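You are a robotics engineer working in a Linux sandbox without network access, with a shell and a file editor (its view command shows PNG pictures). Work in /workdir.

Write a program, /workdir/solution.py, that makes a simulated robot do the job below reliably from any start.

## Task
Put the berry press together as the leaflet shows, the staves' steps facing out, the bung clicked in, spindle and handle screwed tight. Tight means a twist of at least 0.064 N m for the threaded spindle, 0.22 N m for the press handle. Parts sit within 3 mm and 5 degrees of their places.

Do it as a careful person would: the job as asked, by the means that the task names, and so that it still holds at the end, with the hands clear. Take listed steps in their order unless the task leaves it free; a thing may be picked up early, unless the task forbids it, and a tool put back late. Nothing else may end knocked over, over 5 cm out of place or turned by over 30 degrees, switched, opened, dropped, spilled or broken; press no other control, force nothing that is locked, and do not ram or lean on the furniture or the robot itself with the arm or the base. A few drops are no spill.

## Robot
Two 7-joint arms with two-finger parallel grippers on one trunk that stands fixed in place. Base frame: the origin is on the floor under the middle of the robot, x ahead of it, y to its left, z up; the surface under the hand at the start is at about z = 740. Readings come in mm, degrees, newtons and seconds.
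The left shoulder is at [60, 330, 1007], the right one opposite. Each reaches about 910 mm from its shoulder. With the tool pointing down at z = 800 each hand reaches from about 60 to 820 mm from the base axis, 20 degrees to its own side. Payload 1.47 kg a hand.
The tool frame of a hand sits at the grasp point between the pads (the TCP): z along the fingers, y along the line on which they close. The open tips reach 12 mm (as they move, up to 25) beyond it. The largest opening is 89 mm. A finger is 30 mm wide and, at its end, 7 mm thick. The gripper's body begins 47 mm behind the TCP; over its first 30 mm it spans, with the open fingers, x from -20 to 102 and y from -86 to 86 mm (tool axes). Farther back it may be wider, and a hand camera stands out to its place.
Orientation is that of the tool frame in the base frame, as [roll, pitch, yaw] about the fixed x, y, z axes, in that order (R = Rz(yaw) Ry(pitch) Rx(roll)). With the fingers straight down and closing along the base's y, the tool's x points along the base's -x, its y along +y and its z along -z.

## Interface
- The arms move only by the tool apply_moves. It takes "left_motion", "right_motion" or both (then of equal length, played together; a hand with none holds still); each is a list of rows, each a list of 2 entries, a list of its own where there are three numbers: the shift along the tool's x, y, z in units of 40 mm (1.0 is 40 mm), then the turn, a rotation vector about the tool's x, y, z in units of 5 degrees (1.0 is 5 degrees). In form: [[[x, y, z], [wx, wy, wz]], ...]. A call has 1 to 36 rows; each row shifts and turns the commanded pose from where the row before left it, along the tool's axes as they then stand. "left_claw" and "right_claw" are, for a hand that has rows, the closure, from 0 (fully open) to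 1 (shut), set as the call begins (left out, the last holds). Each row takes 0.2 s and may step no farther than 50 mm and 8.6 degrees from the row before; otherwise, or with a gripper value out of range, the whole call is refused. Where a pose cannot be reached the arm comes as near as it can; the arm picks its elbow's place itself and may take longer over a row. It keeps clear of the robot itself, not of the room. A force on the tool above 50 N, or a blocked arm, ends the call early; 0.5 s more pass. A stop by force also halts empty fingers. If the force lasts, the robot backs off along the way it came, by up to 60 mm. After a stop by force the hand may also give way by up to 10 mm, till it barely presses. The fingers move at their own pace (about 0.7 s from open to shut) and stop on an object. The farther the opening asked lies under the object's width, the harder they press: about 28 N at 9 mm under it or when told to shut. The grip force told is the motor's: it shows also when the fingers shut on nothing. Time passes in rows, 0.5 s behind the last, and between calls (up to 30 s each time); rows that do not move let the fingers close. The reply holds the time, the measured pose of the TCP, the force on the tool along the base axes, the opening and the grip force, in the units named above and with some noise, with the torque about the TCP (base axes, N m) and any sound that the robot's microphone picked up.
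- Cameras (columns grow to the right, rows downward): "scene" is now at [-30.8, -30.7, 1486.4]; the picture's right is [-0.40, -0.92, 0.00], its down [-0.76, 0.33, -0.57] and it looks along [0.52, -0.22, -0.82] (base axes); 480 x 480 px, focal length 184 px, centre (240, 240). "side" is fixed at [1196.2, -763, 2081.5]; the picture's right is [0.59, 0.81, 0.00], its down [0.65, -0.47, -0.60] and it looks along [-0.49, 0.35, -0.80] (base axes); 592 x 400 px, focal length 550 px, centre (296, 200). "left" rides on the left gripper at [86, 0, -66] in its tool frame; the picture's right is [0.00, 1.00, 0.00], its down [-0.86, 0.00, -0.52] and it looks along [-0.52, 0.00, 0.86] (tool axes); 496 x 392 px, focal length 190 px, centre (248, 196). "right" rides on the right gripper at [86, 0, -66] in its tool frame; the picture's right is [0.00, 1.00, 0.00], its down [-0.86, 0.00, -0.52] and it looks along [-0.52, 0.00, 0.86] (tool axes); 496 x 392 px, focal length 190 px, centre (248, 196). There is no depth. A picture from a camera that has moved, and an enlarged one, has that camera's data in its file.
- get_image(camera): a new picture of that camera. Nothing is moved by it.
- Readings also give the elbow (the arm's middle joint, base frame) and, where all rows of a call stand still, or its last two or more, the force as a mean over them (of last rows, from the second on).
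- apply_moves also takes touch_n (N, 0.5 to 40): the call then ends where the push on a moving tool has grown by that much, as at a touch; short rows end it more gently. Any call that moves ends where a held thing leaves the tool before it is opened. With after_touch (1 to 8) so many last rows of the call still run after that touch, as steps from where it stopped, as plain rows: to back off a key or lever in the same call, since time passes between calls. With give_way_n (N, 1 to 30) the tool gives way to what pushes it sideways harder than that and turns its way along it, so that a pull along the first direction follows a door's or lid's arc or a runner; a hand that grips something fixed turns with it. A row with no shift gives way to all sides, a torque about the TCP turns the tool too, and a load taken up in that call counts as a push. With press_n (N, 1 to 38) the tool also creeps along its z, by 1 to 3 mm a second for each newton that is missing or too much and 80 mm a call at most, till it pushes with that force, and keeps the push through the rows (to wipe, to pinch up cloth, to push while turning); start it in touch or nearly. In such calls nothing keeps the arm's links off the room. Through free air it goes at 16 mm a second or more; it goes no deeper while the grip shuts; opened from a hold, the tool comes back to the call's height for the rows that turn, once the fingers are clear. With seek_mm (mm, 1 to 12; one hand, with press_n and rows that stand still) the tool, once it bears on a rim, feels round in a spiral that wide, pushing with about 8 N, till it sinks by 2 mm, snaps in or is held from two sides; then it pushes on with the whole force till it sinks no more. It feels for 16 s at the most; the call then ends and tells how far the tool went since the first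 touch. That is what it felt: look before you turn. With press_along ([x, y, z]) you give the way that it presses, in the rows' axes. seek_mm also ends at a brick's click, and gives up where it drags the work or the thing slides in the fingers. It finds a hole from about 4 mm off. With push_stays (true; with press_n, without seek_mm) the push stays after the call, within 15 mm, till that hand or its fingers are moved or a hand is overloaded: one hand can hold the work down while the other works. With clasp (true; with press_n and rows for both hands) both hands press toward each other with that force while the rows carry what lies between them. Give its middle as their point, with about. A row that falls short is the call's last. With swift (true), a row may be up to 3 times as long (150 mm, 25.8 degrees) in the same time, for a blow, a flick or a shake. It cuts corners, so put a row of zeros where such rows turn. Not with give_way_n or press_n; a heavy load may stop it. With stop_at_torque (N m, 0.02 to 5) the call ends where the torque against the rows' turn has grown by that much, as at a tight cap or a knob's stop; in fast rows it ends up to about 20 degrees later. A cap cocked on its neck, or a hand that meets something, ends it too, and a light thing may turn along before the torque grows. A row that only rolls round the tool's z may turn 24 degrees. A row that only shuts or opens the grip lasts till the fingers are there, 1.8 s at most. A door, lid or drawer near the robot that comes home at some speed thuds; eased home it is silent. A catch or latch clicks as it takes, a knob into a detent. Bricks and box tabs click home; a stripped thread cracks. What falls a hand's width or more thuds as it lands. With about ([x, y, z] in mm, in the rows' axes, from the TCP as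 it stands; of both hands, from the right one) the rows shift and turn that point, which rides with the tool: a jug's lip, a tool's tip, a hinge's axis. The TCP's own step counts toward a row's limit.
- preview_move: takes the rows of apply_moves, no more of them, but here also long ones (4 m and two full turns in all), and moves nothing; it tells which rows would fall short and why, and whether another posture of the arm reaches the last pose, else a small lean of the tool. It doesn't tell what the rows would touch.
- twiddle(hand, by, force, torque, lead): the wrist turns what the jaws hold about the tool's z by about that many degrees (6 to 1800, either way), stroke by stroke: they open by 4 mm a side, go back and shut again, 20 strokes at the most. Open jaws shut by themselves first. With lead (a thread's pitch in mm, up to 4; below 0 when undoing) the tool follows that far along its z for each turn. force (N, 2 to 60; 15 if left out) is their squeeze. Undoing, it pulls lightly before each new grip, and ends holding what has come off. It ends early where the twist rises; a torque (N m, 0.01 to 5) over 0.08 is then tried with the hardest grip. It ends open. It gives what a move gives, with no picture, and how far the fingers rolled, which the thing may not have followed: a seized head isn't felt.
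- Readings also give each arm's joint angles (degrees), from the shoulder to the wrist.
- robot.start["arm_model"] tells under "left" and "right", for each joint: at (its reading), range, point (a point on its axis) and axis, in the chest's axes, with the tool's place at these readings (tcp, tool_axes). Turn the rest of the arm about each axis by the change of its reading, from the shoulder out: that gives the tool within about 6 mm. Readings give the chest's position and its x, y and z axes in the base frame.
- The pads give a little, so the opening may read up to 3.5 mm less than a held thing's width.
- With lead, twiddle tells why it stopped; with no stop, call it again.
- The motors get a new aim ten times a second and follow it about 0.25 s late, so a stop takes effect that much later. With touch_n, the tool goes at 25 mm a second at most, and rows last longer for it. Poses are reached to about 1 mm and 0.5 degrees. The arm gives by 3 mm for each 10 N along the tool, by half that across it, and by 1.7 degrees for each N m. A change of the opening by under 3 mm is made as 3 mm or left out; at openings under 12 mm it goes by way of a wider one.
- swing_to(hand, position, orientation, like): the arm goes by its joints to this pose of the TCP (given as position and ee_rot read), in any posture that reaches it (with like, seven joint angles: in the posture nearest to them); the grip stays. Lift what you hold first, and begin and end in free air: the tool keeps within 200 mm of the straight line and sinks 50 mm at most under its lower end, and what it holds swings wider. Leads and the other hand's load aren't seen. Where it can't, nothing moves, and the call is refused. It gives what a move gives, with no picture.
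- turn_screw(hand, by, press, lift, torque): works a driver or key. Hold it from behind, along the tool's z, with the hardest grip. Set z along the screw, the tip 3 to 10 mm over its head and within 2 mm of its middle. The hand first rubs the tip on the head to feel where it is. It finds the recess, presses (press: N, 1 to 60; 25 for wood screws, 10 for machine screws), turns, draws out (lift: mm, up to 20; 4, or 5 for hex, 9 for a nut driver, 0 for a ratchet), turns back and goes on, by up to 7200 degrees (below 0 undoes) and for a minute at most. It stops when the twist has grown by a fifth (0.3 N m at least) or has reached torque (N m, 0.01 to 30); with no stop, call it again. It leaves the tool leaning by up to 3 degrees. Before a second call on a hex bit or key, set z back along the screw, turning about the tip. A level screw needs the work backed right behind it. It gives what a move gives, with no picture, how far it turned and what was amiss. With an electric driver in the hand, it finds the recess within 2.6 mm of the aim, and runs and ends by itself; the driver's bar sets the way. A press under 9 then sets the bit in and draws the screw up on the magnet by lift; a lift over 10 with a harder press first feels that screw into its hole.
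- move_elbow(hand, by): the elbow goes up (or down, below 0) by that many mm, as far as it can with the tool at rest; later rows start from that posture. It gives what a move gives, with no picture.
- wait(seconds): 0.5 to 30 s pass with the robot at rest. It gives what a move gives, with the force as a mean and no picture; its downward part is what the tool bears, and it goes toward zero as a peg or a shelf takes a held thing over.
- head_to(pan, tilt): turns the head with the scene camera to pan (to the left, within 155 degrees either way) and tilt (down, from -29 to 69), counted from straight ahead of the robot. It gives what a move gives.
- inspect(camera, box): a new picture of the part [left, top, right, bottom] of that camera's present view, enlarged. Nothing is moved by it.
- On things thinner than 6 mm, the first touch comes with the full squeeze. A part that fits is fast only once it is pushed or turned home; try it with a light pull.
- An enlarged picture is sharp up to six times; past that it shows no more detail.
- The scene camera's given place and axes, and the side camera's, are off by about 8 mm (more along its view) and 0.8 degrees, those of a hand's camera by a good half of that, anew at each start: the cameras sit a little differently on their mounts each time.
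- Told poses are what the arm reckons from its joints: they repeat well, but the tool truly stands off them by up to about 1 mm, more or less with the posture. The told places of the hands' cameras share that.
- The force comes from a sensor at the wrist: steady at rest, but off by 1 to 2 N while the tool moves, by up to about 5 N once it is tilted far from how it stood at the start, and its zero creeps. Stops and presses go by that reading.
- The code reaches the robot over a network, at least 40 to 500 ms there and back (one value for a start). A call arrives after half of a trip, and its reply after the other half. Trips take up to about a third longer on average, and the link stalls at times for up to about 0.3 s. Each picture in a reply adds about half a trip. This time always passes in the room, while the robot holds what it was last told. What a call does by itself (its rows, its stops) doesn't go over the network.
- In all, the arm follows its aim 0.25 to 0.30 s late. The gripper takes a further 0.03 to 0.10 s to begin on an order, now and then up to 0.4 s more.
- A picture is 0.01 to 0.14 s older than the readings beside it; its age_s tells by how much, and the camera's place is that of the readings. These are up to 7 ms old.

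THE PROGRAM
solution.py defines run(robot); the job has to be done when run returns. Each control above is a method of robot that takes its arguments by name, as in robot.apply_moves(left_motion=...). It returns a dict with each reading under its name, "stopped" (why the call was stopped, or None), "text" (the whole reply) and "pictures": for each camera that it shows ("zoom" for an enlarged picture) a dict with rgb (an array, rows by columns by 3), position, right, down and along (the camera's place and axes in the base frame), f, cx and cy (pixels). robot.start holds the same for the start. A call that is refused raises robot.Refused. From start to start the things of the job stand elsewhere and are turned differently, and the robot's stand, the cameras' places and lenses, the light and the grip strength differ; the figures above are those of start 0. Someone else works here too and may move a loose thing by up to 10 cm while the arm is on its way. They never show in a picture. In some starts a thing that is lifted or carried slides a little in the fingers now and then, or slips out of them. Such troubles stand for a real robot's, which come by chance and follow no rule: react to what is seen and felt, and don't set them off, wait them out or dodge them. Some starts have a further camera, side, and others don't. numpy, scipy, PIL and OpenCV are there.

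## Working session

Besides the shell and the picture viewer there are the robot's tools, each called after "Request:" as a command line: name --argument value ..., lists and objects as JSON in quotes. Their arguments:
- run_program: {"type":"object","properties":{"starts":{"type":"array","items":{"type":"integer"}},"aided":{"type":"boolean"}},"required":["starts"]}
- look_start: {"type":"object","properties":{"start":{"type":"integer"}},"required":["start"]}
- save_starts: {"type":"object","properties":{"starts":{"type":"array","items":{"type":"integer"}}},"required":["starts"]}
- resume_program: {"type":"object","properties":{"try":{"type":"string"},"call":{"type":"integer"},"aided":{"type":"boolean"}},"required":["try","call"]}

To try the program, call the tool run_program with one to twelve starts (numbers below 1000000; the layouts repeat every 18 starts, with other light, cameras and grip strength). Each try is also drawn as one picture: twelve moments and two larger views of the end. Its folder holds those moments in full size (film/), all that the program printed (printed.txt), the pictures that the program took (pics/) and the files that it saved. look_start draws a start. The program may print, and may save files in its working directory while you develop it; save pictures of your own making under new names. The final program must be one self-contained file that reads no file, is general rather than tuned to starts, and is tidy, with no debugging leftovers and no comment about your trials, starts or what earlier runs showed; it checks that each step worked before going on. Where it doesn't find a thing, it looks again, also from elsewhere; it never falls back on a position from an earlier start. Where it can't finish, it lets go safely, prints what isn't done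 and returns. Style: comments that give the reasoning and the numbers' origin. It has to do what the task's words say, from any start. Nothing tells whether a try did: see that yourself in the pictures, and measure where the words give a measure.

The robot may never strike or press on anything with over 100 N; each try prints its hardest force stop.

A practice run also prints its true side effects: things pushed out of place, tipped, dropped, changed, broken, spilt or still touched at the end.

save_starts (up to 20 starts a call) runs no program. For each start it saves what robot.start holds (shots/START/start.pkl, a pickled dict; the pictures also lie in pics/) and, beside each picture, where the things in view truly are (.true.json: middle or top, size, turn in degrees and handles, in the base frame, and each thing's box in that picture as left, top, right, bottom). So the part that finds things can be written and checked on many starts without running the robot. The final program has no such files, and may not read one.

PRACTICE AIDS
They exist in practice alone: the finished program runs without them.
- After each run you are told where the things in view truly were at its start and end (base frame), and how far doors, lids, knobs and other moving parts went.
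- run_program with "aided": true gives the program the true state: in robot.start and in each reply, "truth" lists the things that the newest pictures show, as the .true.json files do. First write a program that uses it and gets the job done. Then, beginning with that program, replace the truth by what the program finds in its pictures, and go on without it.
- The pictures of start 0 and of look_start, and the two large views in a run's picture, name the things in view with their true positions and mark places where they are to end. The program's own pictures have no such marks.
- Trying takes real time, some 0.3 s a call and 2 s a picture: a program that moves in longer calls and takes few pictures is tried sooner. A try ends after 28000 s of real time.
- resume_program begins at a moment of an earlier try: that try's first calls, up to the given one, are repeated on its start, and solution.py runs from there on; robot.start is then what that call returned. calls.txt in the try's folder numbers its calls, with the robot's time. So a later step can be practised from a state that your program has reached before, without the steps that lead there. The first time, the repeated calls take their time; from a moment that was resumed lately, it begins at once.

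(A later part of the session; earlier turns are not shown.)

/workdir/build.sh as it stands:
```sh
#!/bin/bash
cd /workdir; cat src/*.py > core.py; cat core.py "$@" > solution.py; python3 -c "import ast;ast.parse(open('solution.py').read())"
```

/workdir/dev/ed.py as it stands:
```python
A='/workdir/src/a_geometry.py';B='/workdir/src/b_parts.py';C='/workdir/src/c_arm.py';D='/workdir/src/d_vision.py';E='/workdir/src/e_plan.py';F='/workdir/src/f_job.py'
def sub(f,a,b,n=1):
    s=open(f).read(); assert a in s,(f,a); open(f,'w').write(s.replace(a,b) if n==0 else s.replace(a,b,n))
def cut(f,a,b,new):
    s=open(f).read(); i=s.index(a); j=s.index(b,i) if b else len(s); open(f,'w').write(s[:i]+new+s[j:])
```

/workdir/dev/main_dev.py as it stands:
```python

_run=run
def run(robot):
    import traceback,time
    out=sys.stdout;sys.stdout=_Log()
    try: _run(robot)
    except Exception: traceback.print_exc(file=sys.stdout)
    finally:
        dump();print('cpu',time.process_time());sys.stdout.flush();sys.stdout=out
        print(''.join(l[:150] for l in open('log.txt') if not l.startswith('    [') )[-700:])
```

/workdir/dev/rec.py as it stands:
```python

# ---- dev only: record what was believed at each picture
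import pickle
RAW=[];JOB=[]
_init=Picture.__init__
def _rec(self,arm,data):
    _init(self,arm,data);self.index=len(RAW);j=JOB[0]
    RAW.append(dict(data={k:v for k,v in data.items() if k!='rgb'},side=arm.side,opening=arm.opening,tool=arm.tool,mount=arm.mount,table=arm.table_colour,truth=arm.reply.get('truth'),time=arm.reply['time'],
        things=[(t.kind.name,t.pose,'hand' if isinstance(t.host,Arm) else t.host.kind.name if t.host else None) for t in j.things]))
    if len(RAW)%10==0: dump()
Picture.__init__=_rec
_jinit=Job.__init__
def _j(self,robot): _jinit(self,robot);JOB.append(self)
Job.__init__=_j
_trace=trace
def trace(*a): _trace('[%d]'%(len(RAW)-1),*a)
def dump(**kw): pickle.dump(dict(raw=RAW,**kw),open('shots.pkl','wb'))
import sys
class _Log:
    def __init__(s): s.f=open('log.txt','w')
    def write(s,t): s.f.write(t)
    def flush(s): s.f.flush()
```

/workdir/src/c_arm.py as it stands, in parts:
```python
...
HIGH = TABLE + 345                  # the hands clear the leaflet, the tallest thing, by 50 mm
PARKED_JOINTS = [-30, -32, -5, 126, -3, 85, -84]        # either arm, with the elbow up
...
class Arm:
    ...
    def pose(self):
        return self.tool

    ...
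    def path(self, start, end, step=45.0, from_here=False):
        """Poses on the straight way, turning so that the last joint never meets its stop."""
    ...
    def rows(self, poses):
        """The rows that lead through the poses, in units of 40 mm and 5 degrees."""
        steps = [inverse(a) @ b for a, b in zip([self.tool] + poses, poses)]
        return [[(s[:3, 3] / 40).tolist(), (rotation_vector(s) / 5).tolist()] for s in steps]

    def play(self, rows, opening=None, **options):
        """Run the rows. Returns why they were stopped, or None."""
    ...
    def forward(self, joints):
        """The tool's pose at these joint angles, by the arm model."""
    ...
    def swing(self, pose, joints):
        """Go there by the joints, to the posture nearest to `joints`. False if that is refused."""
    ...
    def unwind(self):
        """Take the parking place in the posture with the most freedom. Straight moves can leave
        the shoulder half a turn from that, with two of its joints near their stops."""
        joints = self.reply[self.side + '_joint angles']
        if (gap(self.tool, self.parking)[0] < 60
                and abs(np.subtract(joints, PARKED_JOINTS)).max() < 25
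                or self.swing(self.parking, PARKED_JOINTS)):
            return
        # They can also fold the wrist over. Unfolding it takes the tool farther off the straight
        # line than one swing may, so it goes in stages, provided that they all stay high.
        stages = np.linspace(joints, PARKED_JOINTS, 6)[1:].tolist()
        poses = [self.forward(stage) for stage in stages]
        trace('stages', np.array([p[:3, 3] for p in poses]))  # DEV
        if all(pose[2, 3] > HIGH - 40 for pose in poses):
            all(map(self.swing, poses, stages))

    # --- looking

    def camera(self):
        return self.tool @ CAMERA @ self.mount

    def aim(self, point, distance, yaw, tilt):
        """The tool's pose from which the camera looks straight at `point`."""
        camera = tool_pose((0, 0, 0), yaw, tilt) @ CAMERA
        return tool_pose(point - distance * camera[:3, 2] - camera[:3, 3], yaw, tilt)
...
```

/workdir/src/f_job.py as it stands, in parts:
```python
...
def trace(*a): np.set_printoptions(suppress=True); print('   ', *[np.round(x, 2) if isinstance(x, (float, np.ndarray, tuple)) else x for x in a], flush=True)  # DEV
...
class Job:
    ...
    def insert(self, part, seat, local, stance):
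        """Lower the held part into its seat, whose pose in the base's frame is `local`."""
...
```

```bash
cd /workdir && python3 dev/mkmulti.py 032_start239:24:0::84 032_start238:138:1:468,-222,892 032_start237:129:14:315,2,857 032_start235:159:11:424,-205,914 032_start235:237:14:455,-250,920; grep -n "lost" runs/032_start235/log.txt runs/032_start237/log.txt runs/032_start238/log.txt | cut -c1-110
```

```text
resume try 032_start239 call 84 133.1
resume try 032_start238 call 457 754.3
resume try 032_start237 call 930 1367.8
resume try 032_start235 call 812 1358.9
resume try 032_start235 call 1161 1956.8
runs/032_start235/log.txt:71:    [30] lost 0.0 [ 455.1 -250.8  914. ] th: 0.0
runs/032_start235/log.txt:91:    [50] lost 0.0 [ 455.  -249.5  984. ] h: 0.0
runs/032_start235/log.txt:151:    [81] lost 0.0 [ 405.9 -264.6  998.9] h: 0.0
runs/032_start235/log.txt:209:    [114] lost 0.0 [ 478.3 -257.2 1104.5] dth: 0.0
runs/032_start235/log.txt:313:    [158] lost 0.0 [ 425.6 -208.6 1052.5] dth: 0.0
runs/032_start235/log.txt:462:    [236] lost 0.0 [ 454.7 -250.4 1035.6] dth: 0.0
runs/032_start237/log.txt:335:    [128] lost 0.0 [315.5   2.  972.4] th: 0.0
runs/032_start238/log.txt:52:    [42] lost 0.0 [324.5 148.  919. ] .0]
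runs/032_start238/log.txt:209:    [137] lost 0.0 [ 467.9 -222.   998.9] dth: 0.0
```

Request:
resume_program --try "032_start239" --call 84 --aided true

```text
start 239: the program ran to its end; ended at 141 s after 8 calls; force stops 0; side effects: berry bung is still touched; picture: runs/040_start239/film.png
truly, at the start (base frame, mm): oak stave middle [545.0, 120.0, 798.0], turned 179.0 degrees; oak stave middle [543.0, 66.0, 798.0], turned 179.0 degrees; oak stave middle [542.0, 12.0, 798.0], turned 179.0 degrees; oak stave middle [541.0, -42.0, 798.0], turned 179.0 degrees; oak stave middle [539.0, -96.0, 798.0], turned 179.0 degrees; oak stave middle [595.0, 119.0, 798.0], turned 179.0 degrees; oak stave middle [593.0, 65.0, 798.0], turned 179.0 degrees; oak stave middle [592.0, 11.0, 798.0], turned 179.0 degrees; oak stave middle [591.0, -43.0, 798.0], turned 179.0 degrees; oak stave middle [589.0, -97.0, 798.0], turned 179.0 degrees; steel hoop middle [564.0, -525.0, 748.0], turned -89.0 degrees; pressing plate middle [402.0, -513.0, 757.0], turned 8.0 degrees; spacer block middle [709.0, 49.0, 757.0], turned -152.0 degrees; spacer block middle [460.0, -86.0, 757.0], turned 116.0 degrees; iron pressure washer middle [310.0, -525.0, 745.0], turned -44.0 degrees; threaded spindle middle [488.0, -712.0, 801.0], turned -59.0 degrees
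truly, at the end (base frame, mm): oak stave middle [545.0, 120.0, 798.0], turned 179.0 degrees; oak stave middle [543.0, 66.0, 798.0], turned 179.0 degrees; oak stave middle [542.0, 12.0, 798.0], turned 179.0 degrees; oak stave middle [541.0, -42.0, 798.0], turned 179.0 degrees; oak stave middle [539.0, -96.0, 798.0], turned 179.0 degrees; oak stave middle [595.0, 119.0, 798.0], turned 179.0 degrees; oak stave middle [593.0, 65.0, 798.0], turned 179.0 degrees; oak stave middle [592.0, 11.0, 798.0], turned 179.0 degrees; oak stave middle [591.0, -43.0, 798.0], turned 179.0 degrees; oak stave middle [589.0, -97.0, 798.0], turned 179.0 degrees; steel hoop middle [564.0, -525.0, 748.0], turned -89.0 degrees; pressing plate middle [402.0, -513.0, 757.0], turned 8.0 degrees; spacer block middle [709.0, 49.0, 757.0], turned -152.0 degrees; spacer block middle [460.0, -86.0, 757.0], turned 116.0 degrees; iron pressure washer middle [310.0, -525.0, 745.0], turned -44.0 degrees; threaded spindle middle [488.0, -712.0, 801.0], turned -59.0 degrees
 [ 586.58  549.59 1248.  ]
 [ 512.83  651.31 1314.56]
 [ 386.22  673.23 1216.95]
 [ 312.89  521.85 1090.38]]
Giving up test over
cpu 0.528460152
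```

Request:
resume_program --try "032_start238" --call 457 --aided true

```text
start 238: the program ran to its end; ended at 1188 s after 209 calls; force stops 0; side effects: berry bung is still touched; picture: runs/041_start238/film.png
truly, at the start (base frame, mm): oak stave middle [544.0, 269.0, 798.0], turned -166.0 degrees; oak stave middle [558.0, 217.0, 798.0], turned -166.0 degrees; oak stave middle [571.0, 164.0, 798.0], turned -166.0 degrees; oak stave middle [585.0, 112.0, 798.0], turned -166.0 degrees; oak stave middle [598.0, 60.0, 798.0], turned -166.0 degrees; oak stave middle [592.0, 281.0, 798.0], turned -166.0 degrees; oak stave middle [606.0, 229.0, 798.0], turned -166.0 degrees; oak stave middle [619.0, 177.0, 798.0], turned -166.0 degrees; oak stave middle [633.0, 125.0, 798.0], turned -166.0 degrees; oak stave middle [646.0, 72.0, 798.0], turned -166.0 degrees; steel hoop middle [560.0, -394.0, 748.0], turned -93.0 degrees; pressing plate middle [413.0, -328.0, 757.0], turned 118.0 degrees; spacer block middle [367.0, 59.0, 757.0], turned -175.0 degrees; spacer block middle [647.0, -110.0, 757.0], turned -76.0 degrees; iron pressure washer middle [338.0, -471.0, 745.0], turned -5.0 degrees; threaded spindle middle [430.0, -530.0, 801.0], turned -92.0 degrees
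truly, at the end (base frame, mm): oak stave middle [544.0, 269.0, 798.0], turned -166.0 degrees; oak stave middle [558.0, 217.0, 798.0], turned -166.0 degrees; oak stave middle [571.0, 164.0, 798.0], turned -166.0 degrees; oak stave middle [585.0, 112.0, 798.0], turned -166.0 degrees; oak stave middle [598.0, 60.0, 798.0], turned -166.0 degrees; oak stave middle [592.0, 281.0, 798.0], turned -166.0 degrees; oak stave middle [606.0, 229.0, 798.0], turned -166.0 degrees; oak stave middle [619.0, 177.0, 798.0], turned -166.0 degrees; oak stave middle [633.0, 125.0, 798.0], turned -166.0 degrees; oak stave middle [646.0, 72.0, 798.0], turned -166.0 degrees; steel hoop middle [560.0, -394.0, 748.0], turned -93.0 degrees; pressing plate middle [506.0, -150.0, 777.0], turned -89.0 degrees; spacer block middle [367.0, 59.0, 757.0], turned -175.0 degrees; spacer block middle [647.0, -110.0, 757.0], turned -76.0 degrees; iron pressure washer middle [338.0, -471.0, 745.0], turned -5.0 degrees; threaded spindle middle [430.0, -530.0, 801.0], turned -92.0 degrees
Setback in fitting: the plate had to be moved into the open.
Setback in fitting: the left arm fell short of its aim.
Setback in fitting: the left arm fell short of its aim.
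Setback in fitting: the plate lies otherwise than it seemed.
DONE
cpu 229.447896158
```

Request:
resume_program --try "032_start237" --call 930 --aided true

```text
start 237: the program ran to its end; ended at 1542 s after 98 calls; force stops 0; side effects: none; picture: runs/042_start237/film.png
truly, at the start (base frame, mm): oak stave middle [544.0, 147.0, 798.0], turned 175.0 degrees; oak stave middle [540.0, 93.0, 798.0], turned 175.0 degrees; oak stave middle [535.0, 39.0, 798.0], turned 175.0 degrees; oak stave middle [531.0, -15.0, 798.0], turned 175.0 degrees; oak stave middle [526.0, -69.0, 798.0], turned 175.0 degrees; oak stave middle [594.0, 143.0, 798.0], turned 175.0 degrees; oak stave middle [590.0, 89.0, 798.0], turned 175.0 degrees; oak stave middle [585.0, 35.0, 798.0], turned 175.0 degrees; oak stave middle [581.0, -19.0, 798.0], turned 175.0 degrees; oak stave middle [576.0, -73.0, 798.0], turned 175.0 degrees; steel hoop middle [561.0, -489.0, 748.0], turned 19.0 degrees; pressing plate middle [324.0, -375.0, 757.0], turned -23.0 degrees; spacer block middle [316.0, 1.0, 757.0], turned 70.0 degrees; spacer block middle [453.0, 82.0, 757.0], turned 124.0 degrees; iron pressure washer middle [331.0, -526.0, 745.0], turned 168.0 degrees; threaded spindle middle [477.0, -685.0, 801.0], turned -108.0 degrees
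truly, at the end (base frame, mm): oak stave middle [474.0, -207.0, 812.0], turned 126.0 degrees; oak stave middle [536.0, -207.0, 812.0], turned 54.0 degrees; oak stave middle [537.0, -293.0, 812.0], turned -54.0 degrees; oak stave middle [473.0, -293.0, 812.0], turned -126.0 degrees; oak stave middle [454.0, -267.0, 812.0], turned -162.0 degrees; oak stave middle [454.0, -234.0, 812.0], turned 162.0 degrees; oak stave middle [505.0, -197.0, 812.0], turned 90.0 degrees; oak stave middle [556.0, -234.0, 812.0], turned 18.0 degrees; oak stave middle [556.0, -266.0, 812.0], turned -18.0 degrees; oak stave middle [505.0, -304.0, 812.0], turned -89.0 degrees; steel hoop middle [505.0, -250.0, 848.0], turned 90.0 degrees; pressing plate middle [504.0, -250.0, 777.0], turned 90.0 degrees; spacer block middle [504.0, -250.0, 811.0], turned 180.0 degrees; spacer block middle [453.0, 82.0, 757.0], turned 124.0 degrees; iron pressure washer middle [331.0, -526.0, 745.0], turned 168.0 degrees; threaded spindle middle [505.0, -250.0, 838.0], turned 1.0 degrees
Setback in fitting: the block has shifted in the fingers.
DONE
cpu 26.139277582
```

Request:
resume_program --try "032_start235" --call 812 --aided true

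```text
start 235: the program ran to its end; ended at 1482 s after 70 calls; force stops 0; side effects: none; picture: runs/043_start235/film.png
truly, at the start (base frame, mm): oak stave middle [391.0, 158.0, 798.0], turned 174.0 degrees; oak stave middle [384.0, 104.0, 798.0], turned 174.0 degrees; oak stave middle [378.0, 51.0, 798.0], turned 174.0 degrees; oak stave middle [372.0, -3.0, 798.0], turned 174.0 degrees; oak stave middle [366.0, -57.0, 798.0], turned 174.0 degrees; oak stave middle [440.0, 152.0, 798.0], turned 174.0 degrees; oak stave middle [434.0, 99.0, 798.0], turned 174.0 degrees; oak stave middle [428.0, 45.0, 798.0], turned 174.0 degrees; oak stave middle [422.0, -9.0, 798.0], turned 174.0 degrees; oak stave middle [416.0, -62.0, 798.0], turned 174.0 degrees; steel hoop middle [467.0, -511.0, 748.0], turned 6.0 degrees; pressing plate middle [293.0, -537.0, 757.0], turned 146.0 degrees; spacer block middle [633.0, 118.0, 757.0], turned 19.0 degrees; spacer block middle [268.0, 7.0, 757.0], turned -117.0 degrees; iron pressure washer middle [467.0, -638.0, 745.0], turned 105.0 degrees; threaded spindle middle [379.0, -649.0, 801.0], turned -87.0 degrees
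truly, at the end (base frame, mm): oak stave middle [391.0, 158.0, 798.0], turned 172.0 degrees; oak stave middle [486.0, -207.0, 812.0], turned 54.0 degrees; oak stave middle [318.0, 55.0, 747.0], turned 106.0 degrees; oak stave middle [372.0, -3.0, 798.0], turned 173.0 degrees; oak stave middle [404.0, -267.0, 812.0], turned -162.0 degrees; oak stave middle [441.0, 152.0, 798.0], turned 173.0 degrees; oak stave middle [388.0, -127.0, 747.0], turned -16.0 degrees; oak stave middle [424.0, -207.0, 812.0], turned 126.0 degrees; oak stave middle [422.0, -9.0, 798.0], turned 173.0 degrees; oak stave middle [424.0, -293.0, 812.0], turned -126.0 degrees; steel hoop middle [467.0, -511.0, 748.0], turned 6.0 degrees; pressing plate middle [455.0, -250.0, 777.0], turned -90.0 degrees; spacer block middle [633.0, 118.0, 757.0], turned 19.0 degrees; spacer block middle [267.0, 7.0, 757.0], turned -115.0 degrees; iron pressure washer middle [467.0, -638.0, 745.0], turned 105.0 degrees; threaded spindle middle [455.0, -250.0, 838.0], turned 29.0 degrees
DONE
cpu 30.831821253
```

Request:
resume_program --try "032_start235" --call 1161 --aided true

```text
start 235: the program ran to its end; ended at 3232 s after 667 calls; force stops 0; side effects: none; picture: runs/044_start235/film.png
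truly, at the start (base frame, mm): oak stave middle [391.0, 158.0, 798.0], turned 174.0 degrees; oak stave middle [384.0, 104.0, 798.0], turned 174.0 degrees; oak stave middle [378.0, 51.0, 798.0], turned 174.0 degrees; oak stave middle [372.0, -3.0, 798.0], turned 174.0 degrees; oak stave middle [366.0, -57.0, 798.0], turned 174.0 degrees; oak stave middle [440.0, 152.0, 798.0], turned 174.0 degrees; oak stave middle [434.0, 99.0, 798.0], turned 174.0 degrees; oak stave middle [428.0, 45.0, 798.0], turned 174.0 degrees; oak stave middle [422.0, -9.0, 798.0], turned 174.0 degrees; oak stave middle [416.0, -62.0, 798.0], turned 174.0 degrees; steel hoop middle [467.0, -511.0, 748.0], turned 6.0 degrees; pressing plate middle [293.0, -537.0, 757.0], turned 146.0 degrees; spacer block middle [633.0, 118.0, 757.0], turned 19.0 degrees; spacer block middle [268.0, 7.0, 757.0], turned -117.0 degrees; iron pressure washer middle [467.0, -638.0, 745.0], turned 105.0 degrees; threaded spindle middle [379.0, -649.0, 801.0], turned -87.0 degrees
truly, at the end (base frame, mm): oak stave middle [391.0, 158.0, 798.0], turned 172.0 degrees; oak stave middle [488.0, -206.0, 813.0], turned 54.0 degrees; oak stave middle [318.0, 55.0, 747.0], turned 106.0 degrees; oak stave middle [372.0, -3.0, 798.0], turned 173.0 degrees; oak stave middle [404.0, -266.0, 813.0], turned -161.0 degrees; oak stave middle [441.0, -108.0, 747.0], turned 176.0 degrees; oak stave middle [385.0, -129.0, 747.0], turned -16.0 degrees; oak stave middle [589.0, -246.0, 747.0], turned -133.0 degrees; oak stave middle [422.0, -8.0, 798.0], turned 173.0 degrees; oak stave middle [424.0, -292.0, 813.0], turned -126.0 degrees; steel hoop middle [455.0, -245.0, 849.0], turned 90.0 degrees; pressing plate middle [456.0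, -251.0, 777.0], turned -99.0 degrees; spacer block middle [454.0, -251.0, 811.0], turned 34.0 degrees; spacer block middle [438.0, -211.0, 813.0], turned -141.0 degrees; iron pressure washer middle [467.0, -638.0, 745.0], turned 105.0 degrees; threaded spindle middle [455.0, -250.0, 838.0], turned 29.0 degrees
 in fitting: the fingers did not get the block.
Setback in fitting: the fingers did not get the block.
Setback in fitting: the lower block would not enter its seat.
Setback in fitting: the lower block would not enter its seat.
chest position: [0.0, -0.0, 1007.0]
chest axes: [[1.0, 0.0, 0.0], [0.0, 1.0, 0.0], [0.0, 0.0, 1.0]]
stopped in row 3 (right hand): the force on the tool changed by as much as was asked; the commanded pose now lies on the row's line, as far along as tSetback in fitting: the block has slipped out of the fingers.
Setback in fitting: the block is not where it was.
Setback in fitting: the fingers cannot get at the block.
Giving up fitting did not succeed
cpu 1418.705885174
```

```bash
cd /workdir && ls runs | tail -8 && for r in 040_start239 041_start238 042_start237 043_start235; do echo "=== $r"; cut -c1-150 runs/$r/log.txt | grep -v "lookalike\|fallen\|\] view" | head -60; done
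```

```text
037_start239
038_start235
039_start235
040_start239
041_start238
042_start237
043_start235
044_start235
=== 040_start239
    [-1] [-95.1, -5.6, 52.8, 101.1, -175.3, -82.2, 87.5] [ 306.6  518.2 1085.6]
    [-1] swing refused [-101.9, -5.5, 60.0, 100.4, -175.7, -82.1, 87.4] it found no way there; nothing moved
    [-1] stages [[ 502.24  497.17 1114.74]
 [ 586.58  549.59 1248.  ]
 [ 512.83  651.31 1314.56]
 [ 386.22  673.23 1216.95]
 [ 312.89  521.85 1090.38]]
    [-1] swung [-85.4, -10.1, 45.7, 105.1, -142.6, -48.4, 54.5] None
    [-1] swung [-74.2, -16.4, 34.7, 111.1, -104.6, -15.5, 17.0] None
    [-1] swing refused [-74.2, -16.4, 34.7, 111.1, -104.6, -15.5, 17.0] it found no way there; nothing moved
    [-1] short 180.47 21.69 [-166.3, -10.5, 118.6, 59.4, -164.2, -94.7, 83.9] ['left hand out of reach, approached as far as the arm can: row 10 (row 
    [-1] [-166.3, -10.5, 118.6, 59.4, -164.2, -94.7, 83.9]
Giving up test over
cpu 0.528460152
=== 041_start238
    [14] no preview False right [-15.0, 6.1, 31.3, 105.6, -3.4, 69.4, 2.3] [ 267.27 -275.13 1085.51] [ 15.35 -58.     0.  ] 180.0 ['right hand would f
    [16] find plate [0.63, 0.63, 0.0, 0.18, 0.24, 0.22, 0.66] [ 369.1  -311.99  757.01] [ 0. -0. -1.] [-0.79 -0.62  0.  ]
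    [16] makeshift plate [   4.76   81.2   359.18 -313.24  764.95   -0.     -0.     -1.  ]
    [17] sight 0.74 [1.37 0.67 0.  ] 2.78
    [17] gripped 80.6 [ 0.   0.  -0.2] [0.74 0.28]
    [17] lifted plate [ 0.2  0.2 -0.9] [ 0.2  0.2 -1.1] None
    [17] set down -0.14 [-0.6 -0.2  0. ]
Setback in fitting: the plate had to be moved into the open.
    [34] find plate [0.56, 0.62, 0.01, 0.25, 0.26, 0.27, 0.7] [ 385.41 -345.73  757.17] [-0. -0. -1.] [-0.79 -0.61  0.  ]
    [34] pick plate [ 385.41 -345.73  757.17] right grip 6 cost 8.68 30.44 [ 348.17 -344.2   780.69] yaw [-33.5   43.91   0.  ] 40.24
    [35] sight 0.61 [ 0.37 -0.49  0.  ] 3.23
    [35] gripped 80.3 [-0.1  0.  -0.1] [0.19 0.22]
    [35] lifted plate [ 0.4  0.4 -0.7] [ 0.3  0.4 -0.8] None
    [35] deliver [ 348.   -344.26  780.75] 30.44 [ 0.11 35.13  0.  ] 182.66
    [36] held 0.74 [ 0.    0.65 -0.87] [-0. -0.  0.] [0.74, 0.39, 0.24, 0.71, 0.53]
    [36] set down 0.02 [ 0.2 -0.2 -0.3]
    [36] pick plate [ 325.47 -344.2   780.6 ] left grip 5 cost 5.42 12.91 [ 425.4  -384.16  763.7 ] yaw [  0. -35.   0.] 69.0
    [36] swung [-30.2, -31.8, -5.2, 126.5, -2.6, 85.4, -84.6] None
    [36] no preview False left [-30.0, -32.0, -5.3, 126.6, -2.7, 85.2, -84.4] [ 318.78 -344.2   915.69] [  0. -35.   0.] 69.0 ['left hand would fall s
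    [36] no preview True left [-29.8, -32.0, -5.4, 126.6, -2.8, 85.2, -84.3] [ 318.78 -344.2   915.69] [  0. -35.   0.] 69.0 ['left hand would fall sh
Setback in fitting: the left arm fell short of its aim.
    [36] pick plate [ 325.47 -344.2   780.6 ] left grip 4 cost 6.35 15.92 [ 301.65 -110.82  788.65] yaw [ -0. -60.  -0.] 250.87
    [36] no preview False left [-29.8, -32.0, -5.4, 126.6, -2.8, 85.2, -84.3] [ 293.82 -344.2   923.24] [ -0. -60.  -0.] 250.87 ['left hand would fall
    [36] no preview True left [-29.8, -32.0, -5.4, 126.6, -2.8, 85.2, -84.3] [ 293.82 -344.2   923.24] [ -0. -60.  -0.] 250.87 ['left hand would fall 
Setback in fitting: the left arm fell short of its aim.
    [36] pick plate [ 325.47 -344.2   780.6 ] right grip 6 cost 4.01 30.57 [ 354.13 -423.86  780.69] yaw [ 0. 35.  0.] 182.82
    [37] sight 0.49 [3.31 4.72 0.  ] 0.06
    [37] gripped 78.5 [ 0.  -0.2  0. ] [0.46 0.26]
    [37] lifted plate [ 0.2  0.3 -1.3] [ 0.2  0.1 -1.3] None
    [37] deliver [ 354.4  -424.15  780.9 ] 30.57 [ 30.06 -17.54   0.  ] 77.76
    [38] held 0.67 [-4.18 -1.27  1.92] [-0.    0.09 -0.  ] [0.54, 0.54, 0.31, 0.63, 0.67]
    [38] set down -1.82 [ 0.1 -0.3 -0.4]
    [38] pick plate [ 365.47 -404.2   780.6 ] right grip 5 cost 4.36 13.2 [ 425.43 -304.28  763.7 ] yaw [-30.31  17.5    0.  ] 252.49
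    [39] sight 0.45 [-0.53  2.73  0.  ] 1.98
    [39] gripped 78.5 [0.1 0.3 0. ] [0.3  0.15]
    [39] lifted plate [-0.2  0.  -1.1] [-0.1  0.3 -1.1] None
    [39] deliver [ 425.16 -304.25  763.56] 13.1 [ 47.64 -27.49   0.  ] 235.82
    [40] held 0.32 [-0. -0. -0.] [-0. -0.  0.] [0.18, 0.17, 0.16, 0.23, 0.31]
    [40] set down 2.24 [-0.3 -0.7 -0.3]
    [40] pick plate [ 425.47 -304.2   757.  ] right grip 0 cost 0.28 0.34 direct yaw [ 0. -0.  0.] 235.96
    [41] sight 0.8 [ 6.33 12.13  0.  ] 14.64
Setback in fitting: the plate lies otherwise than it seemed.
    [41] pick plate [ 431.8  -292.07  757.  ] right grip 0 cost 0.34 0.34 direct yaw [ 0. -0.  0.] 248.81
    [42] sight 0.88 [-0.2  -0.02  0.  ] 0.16
    [42] gripped 31.3 [ 0.   0.1 -0.2] [0.52 0.51]
    [42] lifted plate [ 0.4 -0.4 -0.9] [ 0.4 -0.3 -1.1] None
    [42] deliver seat 0.34 [0.1 0.  0. ] 248.6
    [43] held 0.83 [ 0.   -0.58  0.12] [-0. -0. -0.] [0.83, 0.82, 0.39, 0.8, 0.75]
    [44] press 0.87 [ 504.42 -150.33  740.  ] 0.04
    [45] press 0.9 [ 504.49 -150.72  740.  ] 0.07
    [45] insert [0. 0.] -0.02 [ 0.3 -0.1  0.1] [ 0.53 -0.36]
    [46] seated plate 0.87 -0.29 0.83 [-0.1  -0.41  0.51]
DONE
cpu 229.447896158
=== 042_start237
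    [11] find block [0.0, 0.67] [283.78  22.79 754.85] [ 0.82 -0.57  0.  ] [0.57 0.82 0.  ]
    [11] pick block [283.78  22.79 754.85] right grip 15 cost 4.1 15.49 [298.84   7.79 777.57] yaw [31.38 45.17  0.  ] 270.43
    [12] sight 0.81 [ 3.1  -0.66  0.  ] 0.04
    [12] gripped 68.0 [-0.3  0.3  0.3] [0.67 0.11]
    [12] lifted block [ 0.3  0.1 -0.4] [ 0.   0.4 -0.1] None
    [12] deliver [298.79   8.01 778.2 ] 15.49 [-30.35 -17.44  -0.  ] 245.12
    [13] held 0.67 [-2.95  0.88  3.2 ] [-0.  7. -0.] [0.62, 0.61, 0.27, 0.66, 0.67]
Setback in fitting: the block has shifted in the fingers.
    [13] deliver [282.1   -1.9  772.16] 27.9 [  0.09 -48.     0.  ] 124.04
    [14] held 0.77 [-1.38 -0.97 -0.02] [-0.   -0.02  0.  ] [0.4, 0.36, 0.35, 0.61, 0.77]
    [14] set down -0.23 [-0.2  0.6  0.5]
    [14] pick block [304.91  -2.72 754.85] left grip 15 cost 2.28 15.34 [310.98  46.78 777.57] yaw [  0. -55.   0.] 236.02
    [14] swung [-30.4, -31.9, -4.8, 126.7, -2.7, 85.2, -84.1] None
    [15] sight 0.84 [-0.32  0.09  0.  ] 0.22
    [15] gripped 68.0 [ 0.2  0.2 -0.3] [0.98 0.34]
    [15] lifted block [ 0.   0.  -0.6] [ 0.2  0.2 -0.9] None
    [15] deliver [311.79  46.88 778.1 ] 15.34 [30.14 17.4   0.  ] 168.08
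    [16] held 0.8 [ 0.   -0.18  0.01] [ 0. -0. -0.] [0.8, 0.38, 0.18, 0.79, 0.78]
    [16] set down 1.39 [-0.5 -0.1  0.6]
    [16] pick block [304.91  57.28 756.9 ] right grip 5 cost 2.14 3.04 direct yaw [-0.  0.  0.] 152.31
    [16] swung [-30.3, -32.1, -4.9, 126.6, -2.7, 85.2, -84.0] None
    [17] sight 0.85 [0.37 0.   0.  ] 0.14
    [17] gripped 30.0 [-0.5  0.8  0.4] [0.21 0.15]
    [17] lifted block [ 0.2 -0.3 -0.5] [-0.3  0.5 -0.1] None
    [17] deliver seat 3.06 [0.1 0.1 0. ] 169.7
    [18] held 0.75 [ 0.94 -0.05 -1.76] [0.   0.06 0.  ] [0.74, 0.73, 0.27, 0.71, 0.75]
    [19] press 0.84 [ 504.53 -249.73  740.  ] -0.15
    [19] insert [0. 0.] -0.14 [-0.2  0.6  0.8] [-0.5   0.19]
    [20] seated block 0.73 -1.17 1.29 [ 0.33 -0.9  -0.55]
DONE
cpu 26.139277582
=== 043_start235
    [11] find stave [0.0, 0.75] [ 588.66 -245.48  747.4 ] [ 0.32  0.95 -0.  ] [ 0. -0. -1.]
    [11] pick stave [ 588.66 -245.48  747.4 ] right grip 28 cost 10.67 18.71 [ 519.49 -409.98  797.73] yaw [-28.42   9.6    0.  ] 241.73
    [12] sight 0.79 [1.01 1.38 0.  ] 0.1
    [12] gripped 23.9 [-0.5 -0.4 -0.5] [0.5  0.17]
    [12] lifted stave [-0.2  0.1 -0.6] [-0.7 -0.3 -1.1] None
    [12] deliver [ 519.82 -410.35  797.8 ] 18.71 [ 29.92 -52.13   0.  ] 219.89
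    [13] held 0.71 [ 0.   -0.32  2.25] [-0.  0. -0.] [0.71, 0.7, 0.41, 0.67, 0.68]
    [13] set down -0.16 [-0.7 -0.2 -0.2]
    [13] pick stave [ 540.19 -398.03  792.3 ] right grip 0 cost 0.26 1.63 direct yaw [0. 0. 0.] 128.28
    [14] sight 0.86 [ 0.47 -0.25  0.  ] 0.54
    [14] gripped 9.1 [-0.7  0.  -0.6] [0.62 0.12]
    [14] lifted stave [ 0.  -0.3 -0.1] [-0.7 -0.3 -0.7] None
    [14] deliver seat 1.79 [0.08 0.06 0.  ] 197.46
    [15] held 0.77 [ 0.   -1.02  0.21] [-0. -0. -0.] [0.77, 0.64, 0.56, 0.76, 0.73]
    [16] press 0.86 [ 455.21 -249.16  740.  ] -0.03
    [17] press 0.84 [ 454.91 -249.23  740.  ] -0.02
    [17] insert [0. 0.] 2.99 [-0.5  0.3 -0.3] [-0.37 -0.1 ]
    [17] pushed 2.99 [-0.7 -0.5 -0.1]
    [18] seated stave 0.8 0.77 0.44 [ 0.52 -0.22 -0.45]
DONE
cpu 30.831821253
```

```bash
cd /workdir && python3 - <<'E'
import sys; sys.path.insert(0,'dev')
from ed import *
cut(C,"        # They can also fold the wrist over. Unfolding","    # --- looking",
'''        # They can also fold the wrist over, which no swing undoes. So the tool retraces the
        # poses that lie between the two postures, provided that these all stay high.
        poses = [self.forward(stage) for stage in np.linspace(joints, PARKED_JOINTS, 73)[1:]]
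        if all(pose[2, 3] > HIGH - 40 for pose in poses) and not self.play(self.rows(poses)):
            trace('retraced', self.reply[self.side + '_joint angles'])  # DEV
            self.swing(self.parking, PARKED_JOINTS)

''')
E
python3 dev/mkmulti.py 032_start239:24:0::84
```

```text
resume try 032_start239 call 84 133.1
```

Request:
resume_program --try "032_start239" --call 84

```text
start 239: the program ran to its end; ended at 151 s after 7 calls; force stops 0; side effects: berry bung is still touched; picture: runs/045_start239/film.png
truly, at the start (base frame, mm): oak stave middle [545.0, 120.0, 798.0], turned 179.0 degrees; oak stave middle [543.0, 66.0, 798.0], turned 179.0 degrees; oak stave middle [542.0, 12.0, 798.0], turned 179.0 degrees; oak stave middle [541.0, -42.0, 798.0], turned 179.0 degrees; oak stave middle [539.0, -96.0, 798.0], turned 179.0 degrees; oak stave middle [595.0, 119.0, 798.0], turned 179.0 degrees; oak stave middle [593.0, 65.0, 798.0], turned 179.0 degrees; oak stave middle [592.0, 11.0, 798.0], turned 179.0 degrees; oak stave middle [591.0, -43.0, 798.0], turned 179.0 degrees; oak stave middle [589.0, -97.0, 798.0], turned 179.0 degrees; steel hoop middle [564.0, -525.0, 748.0], turned -89.0 degrees; pressing plate middle [402.0, -513.0, 757.0], turned 8.0 degrees; spacer block middle [709.0, 49.0, 757.0], turned -152.0 degrees; spacer block middle [460.0, -86.0, 757.0], turned 116.0 degrees; iron pressure washer middle [310.0, -525.0, 745.0], turned -44.0 degrees; threaded spindle middle [488.0, -712.0, 801.0], turned -59.0 degrees
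truly, at the end (base frame, mm): oak stave middle [545.0, 120.0, 798.0], turned 179.0 degrees; oak stave middle [543.0, 66.0, 798.0], turned 179.0 degrees; oak stave middle [542.0, 12.0, 798.0], turned 179.0 degrees; oak stave middle [541.0, -42.0, 798.0], turned 179.0 degrees; oak stave middle [539.0, -96.0, 798.0], turned 179.0 degrees; oak stave middle [595.0, 119.0, 798.0], turned 179.0 degrees; oak stave middle [593.0, 65.0, 798.0], turned 179.0 degrees; oak stave middle [592.0, 11.0, 798.0], turned 179.0 degrees; oak stave middle [591.0, -43.0, 798.0], turned 179.0 degrees; oak stave middle [589.0, -97.0, 798.0], turned 179.0 degrees; steel hoop middle [564.0, -525.0, 748.0], turned -89.0 degrees; pressing plate middle [402.0, -513.0, 757.0], turned 8.0 degrees; spacer block middle [709.0, 49.0, 757.0], turned -152.0 degrees; spacer block middle [460.0, -86.0, 757.0], turned 116.0 degrees; iron pressure washer middle [310.0, -525.0, 745.0], turned -44.0 degrees; threaded spindle middle [488.0, -712.0, 801.0], turned -59.0 degrees
Giving up test over
cpu 0.676780417
```

```bash
cd /workdir && cut -c1-170 runs/045_start239/log.txt
```

```text
    [-1] [-95.1, -5.6, 52.8, 101.1, -175.3, -82.2, 87.5] [ 306.6  518.2 1085.6]
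    [-1] swing refused [-101.9, -5.5, 60.0, 100.4, -175.7, -82.1, 87.4] it found no way there; nothing moved
    [-1] retraced [-142.4, -37.5, 66.3, 102.6, -145.7, -93.0, 50.9]
    [-1] swing refused [-142.4, -37.5, 66.3, 102.6, -145.7, -93.0, 50.9] it found no way there; nothing moved
    [-1] [-142.4, -37.5, 66.3, 102.6, -145.7, -93.0, 50.9]
Giving up test over
cpu 0.676780417
```

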